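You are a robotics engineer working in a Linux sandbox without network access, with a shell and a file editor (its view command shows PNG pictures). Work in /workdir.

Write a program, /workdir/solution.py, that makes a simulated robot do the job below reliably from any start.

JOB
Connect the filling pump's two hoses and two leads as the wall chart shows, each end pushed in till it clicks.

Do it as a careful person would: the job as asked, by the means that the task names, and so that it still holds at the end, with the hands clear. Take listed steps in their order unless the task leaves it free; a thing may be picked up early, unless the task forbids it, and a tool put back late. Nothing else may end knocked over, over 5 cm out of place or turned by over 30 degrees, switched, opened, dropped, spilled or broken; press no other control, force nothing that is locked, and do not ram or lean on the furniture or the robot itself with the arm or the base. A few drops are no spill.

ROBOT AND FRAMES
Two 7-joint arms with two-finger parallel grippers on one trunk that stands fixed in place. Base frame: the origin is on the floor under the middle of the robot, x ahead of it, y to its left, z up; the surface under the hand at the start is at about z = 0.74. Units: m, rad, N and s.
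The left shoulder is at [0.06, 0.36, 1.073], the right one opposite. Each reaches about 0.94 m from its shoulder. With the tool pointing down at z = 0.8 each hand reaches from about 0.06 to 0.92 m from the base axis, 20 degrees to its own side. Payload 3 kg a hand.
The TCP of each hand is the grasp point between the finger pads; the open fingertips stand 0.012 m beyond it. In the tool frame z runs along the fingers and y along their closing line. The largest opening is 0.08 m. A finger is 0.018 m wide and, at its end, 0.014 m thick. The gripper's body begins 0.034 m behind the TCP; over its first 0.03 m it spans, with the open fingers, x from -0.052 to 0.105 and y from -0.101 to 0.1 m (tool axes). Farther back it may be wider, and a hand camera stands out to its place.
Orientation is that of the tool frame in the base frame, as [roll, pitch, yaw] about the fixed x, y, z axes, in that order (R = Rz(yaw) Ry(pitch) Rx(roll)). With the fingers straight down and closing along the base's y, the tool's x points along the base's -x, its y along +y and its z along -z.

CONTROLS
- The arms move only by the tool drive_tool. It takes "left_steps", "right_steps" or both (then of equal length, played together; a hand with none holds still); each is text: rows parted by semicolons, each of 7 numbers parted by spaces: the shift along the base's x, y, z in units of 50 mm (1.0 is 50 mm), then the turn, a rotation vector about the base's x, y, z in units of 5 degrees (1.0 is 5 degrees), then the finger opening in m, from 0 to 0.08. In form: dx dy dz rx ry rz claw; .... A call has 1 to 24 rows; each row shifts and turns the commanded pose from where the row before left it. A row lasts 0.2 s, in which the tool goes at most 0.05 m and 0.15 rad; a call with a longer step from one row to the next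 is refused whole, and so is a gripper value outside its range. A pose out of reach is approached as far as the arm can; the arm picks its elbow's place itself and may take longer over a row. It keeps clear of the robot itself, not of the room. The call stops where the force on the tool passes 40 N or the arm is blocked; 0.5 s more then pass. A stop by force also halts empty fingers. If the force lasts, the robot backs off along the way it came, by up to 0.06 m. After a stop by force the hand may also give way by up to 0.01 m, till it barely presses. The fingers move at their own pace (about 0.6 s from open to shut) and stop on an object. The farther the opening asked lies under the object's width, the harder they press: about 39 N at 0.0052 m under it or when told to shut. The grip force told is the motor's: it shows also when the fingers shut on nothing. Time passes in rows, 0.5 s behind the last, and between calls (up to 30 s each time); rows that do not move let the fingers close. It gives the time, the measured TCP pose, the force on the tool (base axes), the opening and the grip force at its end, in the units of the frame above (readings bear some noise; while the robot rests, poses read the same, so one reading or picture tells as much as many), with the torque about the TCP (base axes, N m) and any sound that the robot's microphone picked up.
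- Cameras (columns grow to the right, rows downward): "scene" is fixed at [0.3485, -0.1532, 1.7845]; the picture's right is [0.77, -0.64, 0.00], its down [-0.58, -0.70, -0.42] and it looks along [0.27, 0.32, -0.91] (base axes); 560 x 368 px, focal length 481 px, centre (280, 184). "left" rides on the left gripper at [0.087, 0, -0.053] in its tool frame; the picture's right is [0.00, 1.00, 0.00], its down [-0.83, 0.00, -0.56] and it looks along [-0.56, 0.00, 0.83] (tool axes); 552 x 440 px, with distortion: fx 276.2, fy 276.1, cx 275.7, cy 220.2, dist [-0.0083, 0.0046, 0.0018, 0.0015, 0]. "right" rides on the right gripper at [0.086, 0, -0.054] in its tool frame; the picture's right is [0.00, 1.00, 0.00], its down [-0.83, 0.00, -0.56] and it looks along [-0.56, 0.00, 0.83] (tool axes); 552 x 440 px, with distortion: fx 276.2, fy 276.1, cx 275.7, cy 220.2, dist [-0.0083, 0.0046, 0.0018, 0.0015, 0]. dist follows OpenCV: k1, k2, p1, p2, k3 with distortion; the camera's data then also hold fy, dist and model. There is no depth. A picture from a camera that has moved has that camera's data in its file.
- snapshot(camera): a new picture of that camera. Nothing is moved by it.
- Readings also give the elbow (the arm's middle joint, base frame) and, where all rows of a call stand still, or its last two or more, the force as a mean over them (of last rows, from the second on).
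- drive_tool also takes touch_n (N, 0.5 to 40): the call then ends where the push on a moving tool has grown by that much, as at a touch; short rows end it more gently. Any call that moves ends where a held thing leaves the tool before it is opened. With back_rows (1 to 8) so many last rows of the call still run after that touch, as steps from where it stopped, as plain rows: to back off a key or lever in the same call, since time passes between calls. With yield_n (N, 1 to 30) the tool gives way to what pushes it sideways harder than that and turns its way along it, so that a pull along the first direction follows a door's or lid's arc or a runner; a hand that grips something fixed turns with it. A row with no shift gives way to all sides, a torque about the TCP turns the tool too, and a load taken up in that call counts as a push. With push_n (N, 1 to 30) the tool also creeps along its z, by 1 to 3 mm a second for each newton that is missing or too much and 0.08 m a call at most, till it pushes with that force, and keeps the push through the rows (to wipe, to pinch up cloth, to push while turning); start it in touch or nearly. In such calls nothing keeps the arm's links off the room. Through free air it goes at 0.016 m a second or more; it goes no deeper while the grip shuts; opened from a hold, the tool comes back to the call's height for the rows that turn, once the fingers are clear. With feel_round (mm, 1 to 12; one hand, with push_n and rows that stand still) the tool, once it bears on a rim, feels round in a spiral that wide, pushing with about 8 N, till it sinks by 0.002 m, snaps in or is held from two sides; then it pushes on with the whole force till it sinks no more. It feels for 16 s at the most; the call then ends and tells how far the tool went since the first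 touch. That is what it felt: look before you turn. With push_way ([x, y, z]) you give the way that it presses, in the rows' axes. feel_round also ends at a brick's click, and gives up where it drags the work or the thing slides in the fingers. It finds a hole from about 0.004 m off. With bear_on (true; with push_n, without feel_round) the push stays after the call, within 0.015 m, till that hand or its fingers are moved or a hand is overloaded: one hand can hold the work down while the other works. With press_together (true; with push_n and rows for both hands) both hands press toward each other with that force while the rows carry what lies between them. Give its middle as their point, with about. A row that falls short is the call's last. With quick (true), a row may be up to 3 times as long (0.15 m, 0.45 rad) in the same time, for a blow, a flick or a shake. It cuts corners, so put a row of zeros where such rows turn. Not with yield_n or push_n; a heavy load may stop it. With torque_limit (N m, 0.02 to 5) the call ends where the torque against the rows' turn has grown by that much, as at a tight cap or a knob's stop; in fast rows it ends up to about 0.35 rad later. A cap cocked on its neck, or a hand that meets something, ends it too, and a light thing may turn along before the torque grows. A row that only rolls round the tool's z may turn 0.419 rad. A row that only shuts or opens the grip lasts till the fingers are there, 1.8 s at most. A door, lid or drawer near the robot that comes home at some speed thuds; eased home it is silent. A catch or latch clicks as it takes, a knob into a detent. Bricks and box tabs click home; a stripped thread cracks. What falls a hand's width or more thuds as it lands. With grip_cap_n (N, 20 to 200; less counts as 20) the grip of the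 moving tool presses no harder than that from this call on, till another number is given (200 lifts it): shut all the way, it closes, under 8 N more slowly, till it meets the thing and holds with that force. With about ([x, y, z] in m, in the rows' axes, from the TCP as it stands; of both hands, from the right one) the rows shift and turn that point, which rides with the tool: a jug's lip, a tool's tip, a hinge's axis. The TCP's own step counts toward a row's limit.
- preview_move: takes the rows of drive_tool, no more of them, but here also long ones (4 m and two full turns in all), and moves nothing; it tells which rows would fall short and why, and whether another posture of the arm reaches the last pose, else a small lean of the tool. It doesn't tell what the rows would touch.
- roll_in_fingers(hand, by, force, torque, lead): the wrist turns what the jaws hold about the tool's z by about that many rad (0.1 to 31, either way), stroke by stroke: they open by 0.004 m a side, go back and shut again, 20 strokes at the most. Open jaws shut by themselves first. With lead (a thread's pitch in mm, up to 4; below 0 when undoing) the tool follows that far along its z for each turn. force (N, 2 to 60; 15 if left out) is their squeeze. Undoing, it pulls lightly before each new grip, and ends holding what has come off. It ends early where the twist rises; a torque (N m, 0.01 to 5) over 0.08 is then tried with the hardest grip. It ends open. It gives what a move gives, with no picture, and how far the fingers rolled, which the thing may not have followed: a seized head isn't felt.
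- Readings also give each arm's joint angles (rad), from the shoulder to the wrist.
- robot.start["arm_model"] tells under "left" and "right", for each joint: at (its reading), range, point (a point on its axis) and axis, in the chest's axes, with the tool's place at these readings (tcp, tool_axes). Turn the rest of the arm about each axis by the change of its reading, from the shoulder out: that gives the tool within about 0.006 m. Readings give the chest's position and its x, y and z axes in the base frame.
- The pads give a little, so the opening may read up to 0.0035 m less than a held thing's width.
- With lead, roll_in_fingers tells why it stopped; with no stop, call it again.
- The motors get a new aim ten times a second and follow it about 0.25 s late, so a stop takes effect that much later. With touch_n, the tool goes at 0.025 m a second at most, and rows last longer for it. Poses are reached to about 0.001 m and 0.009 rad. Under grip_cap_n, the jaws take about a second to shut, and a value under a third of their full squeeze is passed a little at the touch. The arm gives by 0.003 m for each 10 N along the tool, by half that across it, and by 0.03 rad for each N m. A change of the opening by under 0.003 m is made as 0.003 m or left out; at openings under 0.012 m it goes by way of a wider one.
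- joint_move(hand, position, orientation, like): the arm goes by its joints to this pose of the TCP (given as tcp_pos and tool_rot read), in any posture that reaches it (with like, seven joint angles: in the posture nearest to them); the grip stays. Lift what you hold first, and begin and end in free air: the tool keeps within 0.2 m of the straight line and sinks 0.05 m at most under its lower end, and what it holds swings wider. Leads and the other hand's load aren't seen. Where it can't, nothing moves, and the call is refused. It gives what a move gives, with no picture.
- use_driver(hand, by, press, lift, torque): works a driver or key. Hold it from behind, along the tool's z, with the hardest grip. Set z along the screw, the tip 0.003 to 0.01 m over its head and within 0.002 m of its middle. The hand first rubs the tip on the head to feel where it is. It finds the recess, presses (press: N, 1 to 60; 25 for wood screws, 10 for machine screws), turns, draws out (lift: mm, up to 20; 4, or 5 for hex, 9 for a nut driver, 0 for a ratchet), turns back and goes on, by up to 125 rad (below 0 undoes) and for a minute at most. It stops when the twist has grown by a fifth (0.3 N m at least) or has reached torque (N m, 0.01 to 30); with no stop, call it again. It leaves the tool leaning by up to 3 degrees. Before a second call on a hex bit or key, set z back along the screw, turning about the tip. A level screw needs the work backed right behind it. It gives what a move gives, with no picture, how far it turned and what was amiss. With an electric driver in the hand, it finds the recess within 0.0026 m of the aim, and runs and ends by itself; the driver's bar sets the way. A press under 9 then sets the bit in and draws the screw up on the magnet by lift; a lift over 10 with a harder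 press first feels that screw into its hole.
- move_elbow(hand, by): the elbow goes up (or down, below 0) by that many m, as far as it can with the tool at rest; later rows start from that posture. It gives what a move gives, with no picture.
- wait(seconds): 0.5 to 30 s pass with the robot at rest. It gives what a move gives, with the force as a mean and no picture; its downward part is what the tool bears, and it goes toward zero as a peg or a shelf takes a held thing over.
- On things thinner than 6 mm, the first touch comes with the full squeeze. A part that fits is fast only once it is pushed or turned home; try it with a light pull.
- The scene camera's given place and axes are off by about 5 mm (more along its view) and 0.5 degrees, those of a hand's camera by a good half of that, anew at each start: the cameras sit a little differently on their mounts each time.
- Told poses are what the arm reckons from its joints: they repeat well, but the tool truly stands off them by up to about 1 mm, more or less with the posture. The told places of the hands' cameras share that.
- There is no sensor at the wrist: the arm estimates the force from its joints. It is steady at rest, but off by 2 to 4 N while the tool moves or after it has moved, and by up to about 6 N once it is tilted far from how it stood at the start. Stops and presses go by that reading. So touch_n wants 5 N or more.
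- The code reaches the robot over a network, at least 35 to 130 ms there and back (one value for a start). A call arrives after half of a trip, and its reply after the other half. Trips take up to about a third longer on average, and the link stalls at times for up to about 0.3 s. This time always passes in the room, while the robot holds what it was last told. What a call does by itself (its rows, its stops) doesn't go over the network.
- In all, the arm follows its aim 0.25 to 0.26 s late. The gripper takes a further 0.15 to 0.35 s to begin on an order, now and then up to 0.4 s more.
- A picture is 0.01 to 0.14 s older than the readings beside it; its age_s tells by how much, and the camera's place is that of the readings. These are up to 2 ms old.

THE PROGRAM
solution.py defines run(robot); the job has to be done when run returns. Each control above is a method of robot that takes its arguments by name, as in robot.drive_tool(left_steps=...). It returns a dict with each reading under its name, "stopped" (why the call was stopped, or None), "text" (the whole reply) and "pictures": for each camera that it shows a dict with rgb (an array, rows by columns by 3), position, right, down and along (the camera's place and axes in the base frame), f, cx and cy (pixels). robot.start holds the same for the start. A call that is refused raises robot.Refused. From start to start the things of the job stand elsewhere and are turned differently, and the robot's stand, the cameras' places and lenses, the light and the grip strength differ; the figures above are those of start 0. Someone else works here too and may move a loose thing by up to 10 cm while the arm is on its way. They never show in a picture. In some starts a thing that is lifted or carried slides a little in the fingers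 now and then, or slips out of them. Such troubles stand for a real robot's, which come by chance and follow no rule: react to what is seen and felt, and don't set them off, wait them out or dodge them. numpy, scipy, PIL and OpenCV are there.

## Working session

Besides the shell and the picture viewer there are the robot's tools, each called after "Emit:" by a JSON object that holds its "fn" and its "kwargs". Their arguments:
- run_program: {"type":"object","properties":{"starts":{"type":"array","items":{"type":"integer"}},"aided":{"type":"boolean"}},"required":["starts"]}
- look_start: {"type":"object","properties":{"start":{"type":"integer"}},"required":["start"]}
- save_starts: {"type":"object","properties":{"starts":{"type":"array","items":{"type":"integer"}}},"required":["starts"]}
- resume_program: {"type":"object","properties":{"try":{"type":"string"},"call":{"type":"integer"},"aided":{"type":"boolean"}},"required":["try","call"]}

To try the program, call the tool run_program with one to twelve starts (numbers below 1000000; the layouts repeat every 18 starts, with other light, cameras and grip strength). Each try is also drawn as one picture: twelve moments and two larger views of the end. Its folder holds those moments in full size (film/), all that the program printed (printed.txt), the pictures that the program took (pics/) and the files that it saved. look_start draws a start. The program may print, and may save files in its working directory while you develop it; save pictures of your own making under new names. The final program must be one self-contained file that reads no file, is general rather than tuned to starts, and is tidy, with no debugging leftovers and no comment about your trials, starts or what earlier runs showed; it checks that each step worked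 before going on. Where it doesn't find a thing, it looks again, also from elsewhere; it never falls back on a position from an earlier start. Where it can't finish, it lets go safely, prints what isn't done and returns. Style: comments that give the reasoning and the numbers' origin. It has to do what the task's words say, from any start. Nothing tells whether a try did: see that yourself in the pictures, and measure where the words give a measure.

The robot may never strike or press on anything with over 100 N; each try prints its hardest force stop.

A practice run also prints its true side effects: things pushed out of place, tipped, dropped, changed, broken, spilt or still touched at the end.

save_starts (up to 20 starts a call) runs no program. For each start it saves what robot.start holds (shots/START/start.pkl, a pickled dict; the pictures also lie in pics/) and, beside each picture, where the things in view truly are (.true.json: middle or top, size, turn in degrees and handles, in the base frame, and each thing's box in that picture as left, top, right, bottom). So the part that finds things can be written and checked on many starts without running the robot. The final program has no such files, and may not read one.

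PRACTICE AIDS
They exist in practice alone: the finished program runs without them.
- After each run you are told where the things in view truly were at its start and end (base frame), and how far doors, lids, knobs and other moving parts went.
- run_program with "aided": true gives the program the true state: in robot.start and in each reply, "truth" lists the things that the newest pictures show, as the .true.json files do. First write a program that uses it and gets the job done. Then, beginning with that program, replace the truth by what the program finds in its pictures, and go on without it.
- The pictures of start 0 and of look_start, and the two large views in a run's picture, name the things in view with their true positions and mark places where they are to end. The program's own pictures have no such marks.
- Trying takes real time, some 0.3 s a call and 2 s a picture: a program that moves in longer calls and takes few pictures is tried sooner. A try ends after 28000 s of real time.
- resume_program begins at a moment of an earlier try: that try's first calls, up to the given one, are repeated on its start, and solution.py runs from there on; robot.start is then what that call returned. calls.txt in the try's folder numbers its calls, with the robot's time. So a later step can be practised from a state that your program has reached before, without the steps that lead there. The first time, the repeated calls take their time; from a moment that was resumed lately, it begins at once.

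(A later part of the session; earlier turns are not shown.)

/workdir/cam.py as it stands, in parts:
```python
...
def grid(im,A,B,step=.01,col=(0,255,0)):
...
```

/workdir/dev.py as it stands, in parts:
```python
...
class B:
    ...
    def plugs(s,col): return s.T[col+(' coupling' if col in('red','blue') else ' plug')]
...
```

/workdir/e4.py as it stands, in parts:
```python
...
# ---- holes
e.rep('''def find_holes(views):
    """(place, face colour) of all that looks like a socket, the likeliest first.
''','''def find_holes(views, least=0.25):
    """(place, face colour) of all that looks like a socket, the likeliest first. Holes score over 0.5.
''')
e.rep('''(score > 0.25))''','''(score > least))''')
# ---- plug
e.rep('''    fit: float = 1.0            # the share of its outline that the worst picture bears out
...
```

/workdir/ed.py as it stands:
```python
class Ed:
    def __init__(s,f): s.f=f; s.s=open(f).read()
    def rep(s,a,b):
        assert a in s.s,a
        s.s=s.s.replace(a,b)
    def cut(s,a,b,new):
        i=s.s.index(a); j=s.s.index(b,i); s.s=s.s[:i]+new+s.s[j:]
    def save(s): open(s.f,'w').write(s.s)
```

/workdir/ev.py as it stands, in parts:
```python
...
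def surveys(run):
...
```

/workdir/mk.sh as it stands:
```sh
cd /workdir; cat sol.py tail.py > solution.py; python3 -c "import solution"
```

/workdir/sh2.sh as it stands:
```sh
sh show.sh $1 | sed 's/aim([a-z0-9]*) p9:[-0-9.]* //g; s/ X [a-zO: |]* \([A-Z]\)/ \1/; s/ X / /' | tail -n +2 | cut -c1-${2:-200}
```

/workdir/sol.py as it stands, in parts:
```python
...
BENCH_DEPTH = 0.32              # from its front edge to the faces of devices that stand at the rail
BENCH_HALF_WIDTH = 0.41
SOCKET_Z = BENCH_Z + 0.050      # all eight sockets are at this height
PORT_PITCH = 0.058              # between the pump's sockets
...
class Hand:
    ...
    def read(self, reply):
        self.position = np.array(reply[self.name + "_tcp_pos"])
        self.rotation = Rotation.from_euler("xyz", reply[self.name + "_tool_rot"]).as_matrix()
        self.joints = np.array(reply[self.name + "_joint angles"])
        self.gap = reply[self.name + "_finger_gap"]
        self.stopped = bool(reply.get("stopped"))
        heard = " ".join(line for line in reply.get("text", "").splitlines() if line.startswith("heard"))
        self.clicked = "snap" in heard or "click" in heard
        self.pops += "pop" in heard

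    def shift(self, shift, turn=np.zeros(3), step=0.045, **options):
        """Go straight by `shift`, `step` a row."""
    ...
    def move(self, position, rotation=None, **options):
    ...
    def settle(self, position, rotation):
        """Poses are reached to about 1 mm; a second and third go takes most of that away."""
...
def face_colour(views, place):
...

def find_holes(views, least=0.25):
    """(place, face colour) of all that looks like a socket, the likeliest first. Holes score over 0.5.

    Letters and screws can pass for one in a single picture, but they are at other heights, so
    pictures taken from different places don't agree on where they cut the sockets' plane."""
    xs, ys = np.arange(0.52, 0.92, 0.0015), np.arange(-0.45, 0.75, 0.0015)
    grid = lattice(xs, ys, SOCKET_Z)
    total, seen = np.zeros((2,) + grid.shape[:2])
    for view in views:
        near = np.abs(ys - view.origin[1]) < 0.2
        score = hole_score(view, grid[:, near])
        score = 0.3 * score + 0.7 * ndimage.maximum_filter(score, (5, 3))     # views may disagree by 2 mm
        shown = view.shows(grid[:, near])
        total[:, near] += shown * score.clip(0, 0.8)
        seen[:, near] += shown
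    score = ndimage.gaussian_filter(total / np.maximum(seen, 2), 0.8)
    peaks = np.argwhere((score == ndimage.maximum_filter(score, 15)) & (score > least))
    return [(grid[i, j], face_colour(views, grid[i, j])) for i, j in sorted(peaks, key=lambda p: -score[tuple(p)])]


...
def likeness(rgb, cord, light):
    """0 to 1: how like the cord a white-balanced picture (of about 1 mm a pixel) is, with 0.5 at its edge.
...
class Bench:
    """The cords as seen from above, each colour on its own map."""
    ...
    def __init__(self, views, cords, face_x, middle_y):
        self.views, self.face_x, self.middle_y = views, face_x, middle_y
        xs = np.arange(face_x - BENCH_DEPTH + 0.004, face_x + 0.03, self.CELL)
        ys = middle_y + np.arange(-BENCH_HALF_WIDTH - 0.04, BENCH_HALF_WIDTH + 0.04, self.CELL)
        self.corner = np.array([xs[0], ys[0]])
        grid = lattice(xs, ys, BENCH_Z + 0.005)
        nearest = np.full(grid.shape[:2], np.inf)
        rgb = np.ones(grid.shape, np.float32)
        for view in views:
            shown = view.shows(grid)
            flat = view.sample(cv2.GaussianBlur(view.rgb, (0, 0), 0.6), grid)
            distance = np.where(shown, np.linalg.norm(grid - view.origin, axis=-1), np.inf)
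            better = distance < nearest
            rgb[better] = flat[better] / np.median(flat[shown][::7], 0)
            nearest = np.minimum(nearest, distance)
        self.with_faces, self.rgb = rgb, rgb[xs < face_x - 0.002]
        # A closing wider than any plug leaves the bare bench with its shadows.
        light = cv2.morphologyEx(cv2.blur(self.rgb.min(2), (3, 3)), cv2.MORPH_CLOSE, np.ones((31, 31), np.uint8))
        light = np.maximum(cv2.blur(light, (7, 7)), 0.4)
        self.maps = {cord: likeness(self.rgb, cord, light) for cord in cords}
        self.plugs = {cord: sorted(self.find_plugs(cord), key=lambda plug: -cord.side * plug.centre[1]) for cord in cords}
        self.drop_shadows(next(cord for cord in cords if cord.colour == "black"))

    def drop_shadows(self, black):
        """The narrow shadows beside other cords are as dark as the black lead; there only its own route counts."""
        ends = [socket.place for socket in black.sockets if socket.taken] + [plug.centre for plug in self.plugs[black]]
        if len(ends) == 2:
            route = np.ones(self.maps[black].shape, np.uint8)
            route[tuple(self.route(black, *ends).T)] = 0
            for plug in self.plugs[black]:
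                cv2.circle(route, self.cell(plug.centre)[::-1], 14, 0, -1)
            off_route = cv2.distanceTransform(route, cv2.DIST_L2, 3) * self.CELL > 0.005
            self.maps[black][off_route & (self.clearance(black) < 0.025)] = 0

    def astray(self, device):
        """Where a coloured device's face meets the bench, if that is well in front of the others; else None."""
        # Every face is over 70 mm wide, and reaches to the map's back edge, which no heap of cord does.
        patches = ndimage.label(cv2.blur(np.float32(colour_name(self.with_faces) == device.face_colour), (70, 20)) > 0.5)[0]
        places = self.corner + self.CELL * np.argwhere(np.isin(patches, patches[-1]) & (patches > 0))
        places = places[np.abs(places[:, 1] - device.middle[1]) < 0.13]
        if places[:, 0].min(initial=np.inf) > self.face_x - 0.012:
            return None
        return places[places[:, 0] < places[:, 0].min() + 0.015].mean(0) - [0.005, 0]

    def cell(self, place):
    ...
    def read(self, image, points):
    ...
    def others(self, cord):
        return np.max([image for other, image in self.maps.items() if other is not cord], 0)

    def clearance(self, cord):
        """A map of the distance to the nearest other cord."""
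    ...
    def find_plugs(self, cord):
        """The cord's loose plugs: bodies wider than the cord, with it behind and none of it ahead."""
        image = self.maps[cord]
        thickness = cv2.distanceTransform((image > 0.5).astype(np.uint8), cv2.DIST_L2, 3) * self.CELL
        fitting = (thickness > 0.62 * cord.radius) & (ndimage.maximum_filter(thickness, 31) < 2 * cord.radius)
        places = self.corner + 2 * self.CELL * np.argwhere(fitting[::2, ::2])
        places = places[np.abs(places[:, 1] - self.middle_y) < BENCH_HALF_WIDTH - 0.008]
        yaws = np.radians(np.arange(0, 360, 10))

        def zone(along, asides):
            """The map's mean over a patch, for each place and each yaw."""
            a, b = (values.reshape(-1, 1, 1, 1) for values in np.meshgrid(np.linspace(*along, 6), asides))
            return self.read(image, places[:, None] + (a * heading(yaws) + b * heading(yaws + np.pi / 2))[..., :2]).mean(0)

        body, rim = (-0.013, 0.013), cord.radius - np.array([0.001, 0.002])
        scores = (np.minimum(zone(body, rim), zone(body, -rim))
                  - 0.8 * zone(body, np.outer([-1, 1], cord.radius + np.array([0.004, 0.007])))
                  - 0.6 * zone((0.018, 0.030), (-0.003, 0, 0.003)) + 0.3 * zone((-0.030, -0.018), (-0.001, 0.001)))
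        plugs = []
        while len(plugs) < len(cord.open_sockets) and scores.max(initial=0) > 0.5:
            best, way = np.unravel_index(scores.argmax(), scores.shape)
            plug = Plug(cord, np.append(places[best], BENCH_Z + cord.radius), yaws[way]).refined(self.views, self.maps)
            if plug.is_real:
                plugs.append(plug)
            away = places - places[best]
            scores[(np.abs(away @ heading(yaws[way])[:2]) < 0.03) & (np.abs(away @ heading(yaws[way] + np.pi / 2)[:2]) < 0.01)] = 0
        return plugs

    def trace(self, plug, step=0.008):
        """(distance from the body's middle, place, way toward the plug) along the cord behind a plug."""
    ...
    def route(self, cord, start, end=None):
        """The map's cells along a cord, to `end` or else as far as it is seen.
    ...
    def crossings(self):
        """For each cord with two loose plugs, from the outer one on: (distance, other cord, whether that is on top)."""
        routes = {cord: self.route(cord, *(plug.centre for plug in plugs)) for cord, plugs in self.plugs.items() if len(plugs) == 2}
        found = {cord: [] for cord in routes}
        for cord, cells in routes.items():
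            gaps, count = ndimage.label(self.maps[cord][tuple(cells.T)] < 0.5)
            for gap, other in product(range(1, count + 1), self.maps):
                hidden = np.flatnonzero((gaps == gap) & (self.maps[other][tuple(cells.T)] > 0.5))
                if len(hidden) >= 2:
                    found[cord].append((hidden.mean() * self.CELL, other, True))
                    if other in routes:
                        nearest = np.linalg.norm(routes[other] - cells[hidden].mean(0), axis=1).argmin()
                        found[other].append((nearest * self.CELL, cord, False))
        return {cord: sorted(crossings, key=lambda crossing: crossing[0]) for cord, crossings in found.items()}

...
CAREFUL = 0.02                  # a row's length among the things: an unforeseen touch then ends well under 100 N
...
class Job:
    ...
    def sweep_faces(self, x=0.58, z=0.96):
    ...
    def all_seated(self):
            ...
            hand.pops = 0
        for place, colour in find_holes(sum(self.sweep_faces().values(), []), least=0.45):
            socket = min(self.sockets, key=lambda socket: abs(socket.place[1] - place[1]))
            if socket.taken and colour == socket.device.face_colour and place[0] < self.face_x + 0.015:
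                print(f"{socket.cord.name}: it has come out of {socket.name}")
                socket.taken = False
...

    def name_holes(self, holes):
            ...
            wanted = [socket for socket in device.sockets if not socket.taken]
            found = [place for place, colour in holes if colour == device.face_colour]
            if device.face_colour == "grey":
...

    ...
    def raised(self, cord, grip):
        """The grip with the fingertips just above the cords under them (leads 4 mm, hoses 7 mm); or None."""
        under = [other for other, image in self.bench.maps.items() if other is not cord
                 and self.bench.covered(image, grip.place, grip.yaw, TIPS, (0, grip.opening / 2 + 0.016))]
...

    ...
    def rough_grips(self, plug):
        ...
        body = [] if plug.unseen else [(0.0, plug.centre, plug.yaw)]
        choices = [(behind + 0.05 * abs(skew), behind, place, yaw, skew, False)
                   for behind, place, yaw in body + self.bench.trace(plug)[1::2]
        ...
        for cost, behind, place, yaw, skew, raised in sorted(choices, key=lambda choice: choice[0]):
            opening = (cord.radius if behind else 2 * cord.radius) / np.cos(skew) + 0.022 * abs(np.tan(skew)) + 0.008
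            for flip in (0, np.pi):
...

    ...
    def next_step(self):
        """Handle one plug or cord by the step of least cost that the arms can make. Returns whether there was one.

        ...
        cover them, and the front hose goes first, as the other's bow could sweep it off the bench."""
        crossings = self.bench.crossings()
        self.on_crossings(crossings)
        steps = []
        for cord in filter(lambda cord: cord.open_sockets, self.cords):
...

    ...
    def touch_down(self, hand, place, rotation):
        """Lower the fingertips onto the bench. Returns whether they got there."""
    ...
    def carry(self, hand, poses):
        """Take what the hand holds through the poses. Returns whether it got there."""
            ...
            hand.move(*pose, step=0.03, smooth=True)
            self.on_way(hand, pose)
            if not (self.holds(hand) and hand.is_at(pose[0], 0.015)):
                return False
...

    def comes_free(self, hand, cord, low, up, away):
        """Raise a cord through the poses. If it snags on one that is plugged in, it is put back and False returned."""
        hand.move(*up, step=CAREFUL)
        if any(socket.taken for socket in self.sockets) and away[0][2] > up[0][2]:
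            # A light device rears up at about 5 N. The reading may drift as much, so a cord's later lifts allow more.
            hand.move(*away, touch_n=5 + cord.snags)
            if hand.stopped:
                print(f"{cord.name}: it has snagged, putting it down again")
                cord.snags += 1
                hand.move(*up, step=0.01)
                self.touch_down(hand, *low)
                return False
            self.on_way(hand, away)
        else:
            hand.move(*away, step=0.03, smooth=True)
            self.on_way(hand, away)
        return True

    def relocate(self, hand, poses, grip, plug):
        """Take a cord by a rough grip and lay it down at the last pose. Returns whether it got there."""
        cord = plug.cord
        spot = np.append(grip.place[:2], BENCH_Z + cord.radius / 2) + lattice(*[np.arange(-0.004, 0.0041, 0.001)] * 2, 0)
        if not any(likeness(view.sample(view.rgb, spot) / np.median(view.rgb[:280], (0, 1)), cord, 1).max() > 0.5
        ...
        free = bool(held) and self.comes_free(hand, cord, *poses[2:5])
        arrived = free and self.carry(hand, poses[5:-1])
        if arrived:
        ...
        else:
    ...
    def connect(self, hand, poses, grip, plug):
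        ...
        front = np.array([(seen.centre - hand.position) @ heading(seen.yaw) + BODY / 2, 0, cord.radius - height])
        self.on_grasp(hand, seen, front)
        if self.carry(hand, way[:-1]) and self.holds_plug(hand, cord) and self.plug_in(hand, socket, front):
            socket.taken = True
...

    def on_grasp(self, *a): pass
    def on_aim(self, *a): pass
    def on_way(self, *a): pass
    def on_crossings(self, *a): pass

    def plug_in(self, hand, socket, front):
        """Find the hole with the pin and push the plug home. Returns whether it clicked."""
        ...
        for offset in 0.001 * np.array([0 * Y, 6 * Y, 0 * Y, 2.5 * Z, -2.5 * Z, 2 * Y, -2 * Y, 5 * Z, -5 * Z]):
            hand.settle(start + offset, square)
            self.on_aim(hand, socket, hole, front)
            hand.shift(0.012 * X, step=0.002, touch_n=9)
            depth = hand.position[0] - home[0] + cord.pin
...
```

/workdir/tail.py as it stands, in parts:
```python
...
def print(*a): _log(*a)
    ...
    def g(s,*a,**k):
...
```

```bash
cd /workdir && cp sol.py parts/sol_v6.py && cat mk.sh && cat > e1.py <<'E'
from ed import Ed
e=Ed('sol.py')
# hooks out
e.rep('''    def on_grasp(self, *a): pass
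    def on_aim(self, *a): pass
    def on_way(self, *a): pass
    def on_crossings(self, *a): pass

''','')
e.rep("        self.on_crossings(crossings)\n","")
e.rep("        self.on_grasp(hand, seen, front)\n","")
e.rep("            self.on_aim(hand, socket, hole, front)\n","")
e.rep("            self.on_way(hand, pose)\n","")
# 1 all_seated
e.rep('''def find_holes(views, least=0.25):
    """(place, face colour) of all that looks like a socket, the likeliest first. Holes score over 0.5.
''','''def find_holes(views):
    """(place, face colour, score) of all that looks like a socket, the likeliest first. Holes score over 0.4.
''')
e.rep('''(score > least))
    return [(grid[i, j], face_colour(views, grid[i, j])) for i, j in sorted(peaks, key=lambda p: -score[tuple(p)])]''',
'''(score > 0.25))
    return sorted(((grid[i, j], face_colour(views, grid[i, j]), score[i, j]) for i, j in peaks), key=lambda hole: -hole[2])''')
e.cut('''        for place, colour in find_holes(sum(self.sweep_faces().values(), []), least=0.45):''','''                print(f"{socket.cord.name}: it has come out''',
'''        for place, colour, score in find_holes(sum(self.sweep_faces().values(), [])):
            socket = min(self.sockets, key=lambda socket: abs(socket.place[1] - place[1]))
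            # A seated plug scores 0.2 at most, but a bend of hose in front of it may score 0.5.
            least = 0.32 if np.abs(socket.place - place).max() < 0.012 else 0.56
            if socket.taken and score > least and colour == socket.device.face_colour and place[0] < self.face_x + 0.015:
''')
e.rep("found = [place for place, colour in holes if","found = [place for place, colour, _ in holes if")
# 2 crop
e.rep("BENCH_HALF_WIDTH = 0.41\n","BENCH_HALF_WIDTH = 0.408         # to either side of the devices' middle, just inside its black edges\n".replace("0.408         #","0.408        #"))
e.rep("np.arange(-BENCH_HALF_WIDTH - 0.04, BENCH_HALF_WIDTH + 0.04, self.CELL)","np.arange(-BENCH_HALF_WIDTH, BENCH_HALF_WIDTH, self.CELL)")
e.rep("        places = places[np.abs(places[:, 1] - self.middle_y) < BENCH_HALF_WIDTH - 0.008]\n","")
# 3 hidden cords
e.cut("        self.maps = {cord: likeness(self.rgb, cord, light)","    def astray(",'''        self.maps = {cord: likeness(self.rgb, cord, light) for cord in cords}
        self.whole = dict(self.maps)        # the same, with the stretches that other cords hide filled in
        self.plugs = {cord: sorted(self.find_plugs(cord), key=lambda plug: -cord.side * plug.centre[1]) for cord in cords}
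        self.routes = {}
        for cord in cords:
            ends = [socket.place for socket in cord.sockets if socket.taken] + [plug.centre for plug in self.plugs[cord]]
            if len(ends) == 2:
                self.follow(cord, ends)

    def follow(self, cord, ends):
        """Note a cord's route between its two ends, and mend its maps by it."""
        self.routes[cord] = self.route(cord, *ends)
        marks = np.ones(self.maps[cord].shape, np.uint8)
        marks[tuple(self.routes[cord].T)] = 0
        on_route = cv2.distanceTransform(marks, cv2.DIST_L2, 3) * self.CELL < 0.0015
        if cord.colour == "black":      # the narrow shadows beside other cords are as dark as this lead
            for plug in self.plugs[cord]:
                cv2.circle(marks, self.cell(plug.centre)[::-1], 14, 0, -1)
            off_route = cv2.distanceTransform(marks, cv2.DIST_L2, 3) * self.CELL > 0.005
            self.maps[cord][off_route & (self.clearance(cord) < 0.025)] = 0
        self.whole[cord] = np.maximum(self.maps[cord], on_route)

''')
e.rep("return np.max([image for other, image in self.maps.items() if other is not cord], 0)","return np.max([image for other, image in self.whole.items() if other is not cord], 0)")
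e.rep("routes = {cord: self.route(cord, *(plug.centre for plug in plugs)) for cord, plugs in self.plugs.items() if len(plugs) == 2}",
      "routes = {cord: cells for cord, cells in self.routes.items() if not cord.anchor}")
e.rep("under = [other for other, image in self.bench.maps.items() if other is not cord","under = [other for other, image in self.bench.whole.items() if other is not cord")
# 4, 5
e.cut("        choices = [(behind + 0.05 * abs(skew), behind, place, yaw, skew, False)","            opening = (cord.radius if behind",
'''        # A hose's thick body slips out of pads that meet it more than 25 degrees askew.
        choices = [(behind + 0.05 * abs(skew), behind, place, yaw, skew, False)
                   for behind, place, yaw in body + self.bench.trace(plug)[1::2]
                   for skew in np.radians([0, 25, -25, 45, -45, 60, -60]) if behind or abs(skew) < (0.5 if cord.is_hose else 0.8)]
        # A body stands higher than any cord, so it can also be caught from just above its neighbours.
        choices += [(0.11 + 0.05 * abs(skew), *hold, skew, True) for hold in body for skew in np.radians([0, 25, -25])]
        choices = [(cost + 0.08 * sum(np.linalg.norm(old.place - place) < 0.02 for old in self.failed_grips), behind, place, *rest)
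                   for cost, behind, place, *rest in choices]
        for cost, behind, place, yaw, skew, raised in sorted(choices, key=lambda choice: choice[0]):
''')
# 6
e.rep('''        self.gap = reply[self.name + "_finger_gap"]
''','''        self.gap = reply[self.name + "_finger_gap"]
        self.force = np.array(reply[self.name + "_ft_force"])
''')
e.cut("    def comes_free(","    def relocate(",'''    def comes_free(self, hand, cord, low, up, away):
        """Raise a cord through the poses. If it snags on one that is plugged in, it is put back and False returned."""
        hand.move(*up, step=CAREFUL, rest=3)
        if away[0][2] <= up[0][2] or not any(socket.taken for socket in self.sockets):
            hand.move(*away, step=0.03, smooth=True)
            return True
        slack = hand.force
        for _ in range(3):
            # A light device rears up at about 5 N. In motion the reading may drift as much; at rest it is steadier.
            hand.move(*away, touch_n=5 + cord.snags)
            if not hand.stopped:
                return True
            hand.shift(np.zeros(3), rest=3)
            if np.linalg.norm(hand.force - slack) > 3:
                break
        print(f"{cord.name}: it has snagged, putting it down again")
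        cord.snags += 1
        hand.move(*up, step=0.01)
        self.touch_down(hand, *low)
        return False

''')
e.save()
E
python3 e1.py && cat > mk.py <<'E'
from ed import Ed
e=Ed('sol.py')
e.rep("        crossings = self.bench.crossings()\n","        crossings = self.bench.crossings()\n        self.on_crossings(crossings)\n")
e.rep("        if self.carry(hand, way[:-1]) and","        self.on_grasp(hand, seen, front)\n        if self.carry(hand, way[:-1]) and")
e.rep("            hand.settle(start + offset, square)\n","            hand.settle(start + offset, square)\n            self.on_aim(hand, socket, hole, front)\n")
e.rep("        arrived = free and self.carry(","        free and self.on_way(hand, poses[4])\n        arrived = free and self.carry(")
e.rep("            if np.linalg.norm(hand.force - slack) > 3:","            print('   guard stop', hand.position*1e3, hand.force - slack)\n            if np.linalg.norm(hand.force - slack) > 3:")
open('solution.py','w').write(e.s+open('tail.py').read())
E
echo 'python3 mk.py' > mk.sh; sh mk.sh; grep -n "find_holes\|least" sol.py t4*.py ld.py | head -20; cat ld.py; cat t39.py
```

```text
cd /workdir; cat sol.py tail.py > solution.py; python3 -c "import solution"
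sol.py:17:from scipy.optimize import least_squares
sol.py:186:        """Joints for the pose by least joint motion, which is how the arm itself follows rows; or None."""
sol.py:197:        """The least angle left to any joint's end."""
sol.py:201:        """(least room, last joints) on straight ways through the poses; (-1, None) if they are out of reach."""
sol.py:202:        least, here = self.room(joints), self.forward(joints)[:2]
sol.py:211:                least = min(least, self.room(moved), 0.55 - np.abs(moved - joints).max())
sol.py:214:        return least, joints
sol.py:462:def find_holes(views):
sol.py:581:        values = least_squares(misfit, np.zeros(3), xtol=0.01, ftol=1e-3, max_nfev=25).x
sol.py:927:            places = self.name_holes([hole for hole in find_holes(views) if hole[0][0] < (self.face_x or np.inf) + 0.015])
sol.py:939:        for place, colour, score in find_holes(sum(self.sweep_faces().values(), [])):
sol.py:942:            least = 0.32 if np.abs(socket.place - place).max() < 0.012 else 0.56
sol.py:943:            if socket.taken and score > least and colour == socket.device.face_colour and place[0] < self.face_x + 0.015:
sol.py:1241:        """Handle one plug or cord by the step of least cost that the arms can make. Returns whether there was one.
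sol.py:1442:        # fingers the pin goes at least 3 mm in. As its place in the fingers is only known to 3 mm,
t41.py:15:    for l in np.arange(.7,.24,-.05): out.append(find_holes(V,l))
t41.py:20:  ns={'__name__':'sol'}; exec(src[src.index('def find_holes'):src.index('def sight_hole')],sol.__dict__)
t41.py:27:        a=[h[2] for h in sol.find_holes(S[1][1],.1)]; b=sol.find_holes(fin,.1)
t42.py:4:exec(src[src.index('def find_holes'):src.index('def sight_hole')],sol.__dict__)
t42.py:12:    T=sorted([t+[.008,0,0] for t in T],key=lambda t:-t[1]); H=sol.find_holes(fin[1],.05)
from sol import *
import rec
np.set_printoptions(precision=3,suppress=True,linewidth=190)
class R: pass
def job_at(run,call,log=None):
    """Job with the survey that ended at `call`."""
    log=log or rec.load(run); r=R(); r.start=log[0][2]; j=Job(r); S=[]
    for h in j.hands:
        ps=[d for n,k,d in log[1:] if h.name in d['pictures']][:4]
        h.lens_offset=lens_offset([View(rec.pic(d,h.name),np.zeros(3)) for d in ps])
    off={h.name:h.lens_offset for h in j.hands}
    ids=[i for i in range(call) if log[i][0]=='snapshot'][-4:]
    V=[View(rec.pic(log[i][2]),off[log[i][1]['camera']]) for i in ids]
    return j,V,log
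# which step would be chosen at a logged survey
from ev import *
run=sys.argv[1]; ns=[int(a) for a in sys.argv[2:]]
for n,j,V,T in surveys('runs/'+run):
    if n in ns:
        j.bench=Bench(V,j.cords,j.face_x,j.middle_y)
        Job.relocate=lambda s,h,p,g,pl:(print('  reloc',h.name,pl.cord.colour,pl.centre,'behind',g.behind,'skew',round(np.degrees(g.skew)),'to',p[-1][0]),True)[1]
        Job.connect=lambda s,h,p,g,pl:print('  connect',h.name,pl.cord.colour,pl.centre)
        print(n,{c.colour:[(round(d,2),o.colour,u) for d,o,u in v] for c,v in j.bench.crossings().items() if v}); j.next_step()
    if n>=max(ns): break
```

```bash
cd /workdir && cat > t44.py <<'E'
from ev import *
run=sys.argv[1]; ns=[int(a) for a in sys.argv[2:]]; ims=[]
import time
for n,j,V,T in surveys('runs/'+run):
    if n in ns:
        t=time.process_time(); b=j.bench=Bench(V,j.cords,j.face_x,j.middle_y); t=time.process_time()-t
        im=(np.clip(b.rgb[...,::-1]*.8,0,1)*255).astype(np.uint8).copy()
        for c in j.cords:
            im[(b.whole[c]>.5)&(b.maps[c]<.5)]={'black':(0,160,0),'yellow':(255,255,255),'blue':(255,255,0),'red':(255,0,255)}[c.colour]
        ims.append(im)
        Job.relocate=lambda s,h,p,g,pl:(print('  reloc',h.name,pl.cord.colour,pl.centre,'behind',g.behind,'raised',g.raised,'skew',round(np.degrees(g.skew)),'to',p[-1][0]),True)[1]
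        Job.connect=lambda s,h,p,g,pl:print('  connect',h.name,pl.cord.colour,pl.centre)
        print(n,round(t,1)); j.next_step()
    if n>=max(ns): break
while len(ims)%2: ims.append(ims[-1]*0)
cv2.imwrite('v/d.png',np.vstack([np.hstack(ims[i:i+2]) for i in range(0,len(ims),2)]))
E
sh sh2.sh 026_start72 150 | head -40; python3 t44.py 026_start72 1 2 8 10 14 18
```

```text
[1] 89 LIFT black(89) [618.3 56.4] yaw -71 fit 0.70 raised 0.0 to [582.3 136.3]; gy -79 tilt 8 open 20 b0.047 h 14.2 gap 3.2; 104 HOOK [('yellow plug'
[2] 125 TAKE black DC(125) gy 65 tilt 30 open 35 b0.0 h 16.2 gap 12.0; p24:-25.4CLICK 
[3] 157 MOVE black(157) [577.2 82.5] yaw -90 fit 0.69 raised 7.5 to [597.3 49.3]; 
[4] 186 TAKE black POWER(186) gy -88 tilt 30 open 27 b0.0 h 16.0 gap 12.0; p24:-25.6CLICK 
[5] 218 TAKE blue OUTLET(218) gy 102 tilt 30 open 31 b0.0 h 15.7 gap 15.6; p24:-25.8CLICK 
[6] 262 MOVE blue(262) [576.7 -14.1] yaw -67 fit 0.78 raised 0.0 to [501.2 94.9]; gy -71 tilt 8 open 22 b0.047 h 14.6 gap 5.4; 
[7] 293 MOVE blue(293) [515.6 51.9] yaw -72 fit 0.78 raised 0.0 to [551.2 94.9]; gy -76 tilt 8 open 22 b0.047 h 14.2 gap 5.4; 
[8] 324 MOVE blue(324) [564.3 50.1] yaw -69 fit 0.77 raised 0.0 to [585.7 94.8]; gy -69 tilt 8 open 22 b0.047 h 14.3 gap 5.4; 
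[9] 355 MOVE blue(355) [602.6 50.6] yaw -62 fit 0.81 raised 0.0 to [532.3 104.3]; gy -17 tilt 8 open 58 b0.0 h 14.2 gap 31.8; 
[10] 379 MOVE blue(379) [602.5 50.9] yaw -62 fit 0.80 raised 0.0 to [526.2 119.9]; gy -62 tilt 8 open 22 b0.047 h 14.3 gap 5.4; 
[11] 410 MOVE blue(410) [543.7 75.3] yaw -65 fit 0.77 raised 0.0 to [582.3 125.2]; gy -69 tilt 8 open 22 b0.047 h 14.5 gap 5.4; 
[12] 441 MOVE blue(441) [603.7 83.2] yaw -57 fit 0.78 raised 0.0 to [527.3 134.3]; gy -12 tilt 8 open 58 b0.0 h 14.2 gap 32.0; 
[13] 465 MOVE blue(465) [603.2 82.7] yaw -57 fit 0.77 raised 0.0 to [512.3 210.2]; gy 119 tilt 26 open 22 b0.047 h 16.1 gap 5.2; 
[14] 496 MOVE blue(496) [534.4 167. ] yaw -53 fit 0.83 raised 0.0 to [587.3 124.3]; gy -8 tilt 8 open 58 b0.0 h 13.9 gap 31.8; 
[15] 520 MOVE blue(520) [534. 166.] yaw -52 fit 0.83 raised 7.5 to [567.3 99.3]; 
[16] 549 TAKE blue IN(549) gy -68 tilt 30 open 31 b0.0 h 15.7 gap 15.6; p24:-24.9CLICK 
[17] 594 LIFT yellow(594) [570.1 446.2] yaw 65 fit 0.84 raised 7.5 to [462.3 129.3]; 604 !! move left short [ 1.1 -0.9 4.2] at [571.1 445.2 767. ] sto
[18] 616 LIFT yellow(616) [570.7 446.9] yaw 66 fit 0.89 raised 7.5 to [462.3 129.3]; 
[19] 638 LIFT yellow(638) [572.8 448.6] yaw 69 fit 0.79 raised 7.5 to [462.3 129.3]; 
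[20] 660 LIFT yellow(660) [575.6 450.5] yaw 56 fit 0.84 raised 7.5 to [462.3 129.3]; 
[21] 682 LIFT yellow(682) [577.9 450.6] yaw 56 fit 0.87 raised 7.5 to [462.3 129.3]; 692 !! move left short [0. 0.2 5.8] at [577.7 451.4 767.5] stoppe
[22] 704 LIFT red(704) [534.1 -33.4] yaw -76 fit 0.73 raised 0.0 to [ 462.3 -165.7]; gy -76 tilt 8 open 30 b0.0 h 13.8 gap 15.6; 
[23] 740 LIFT yellow(740) [605.8 251.5] yaw 87 fit 0.69 raised 0.0 to [532.3 98.3]; gy -93 tilt 26 open 20 b0.031 h 15.9 gap 2.2; 
[24] 775 TAKE yellow SIGNAL(775) gy -66 tilt 30 open 27 b0.0 h 15.2 gap 12.0; p24:-25.4CLICK 
[25] 809 TAKE yellow SWITCH(809) gy 44 tilt 30 open 27 b0.0 h 15.8 gap 12.6; p24:-24.7CLICK 
[26] 841 TAKE red INLET(841) gy -91 tilt 30 open 31 b0.0 h 15.8 gap 15.6; p24:-25.2CLICK 
[27] 875 TAKE red OUT(875) gy 96 tilt 30 open 31 b0.0 h 15.9 gap 15.6; p24:-26.4CLICK 
[28] 
1 1.4
black lead: lifting it clear of the others
  reloc left black [0.618 0.056 0.746] behind 0.0 raised 0.0045 skew 0 to [0.582 0.074 0.755]
2 1.5
  connect left black [0.576 0.451 0.746]
8 1.2
blue hose: moving a plug to a free spot
  reloc left blue [0.564 0.05  0.748] behind 0.0 raised 0.0075 skew 0 to [0.597 0.054 0.753]
10 1.7
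blue hose: moving a plug to a free spot
  reloc left blue [0.603 0.051 0.748] behind 0.0 raised 0.0075 skew 0 to [0.532 0.094 0.753]
14 1.2
blue hose: moving a plug to a free spot
  reloc left blue [0.534 0.167 0.748] behind 0.0 raised 0.0075 skew 0 to [0.567 0.089 0.753]
18 1.1
yellow lead: lifting it clear of the others
  reloc left yellow [0.571 0.447 0.746] behind 0.0 raised 0.0075 skew 0 to [0.462 0.129 0.753]
```

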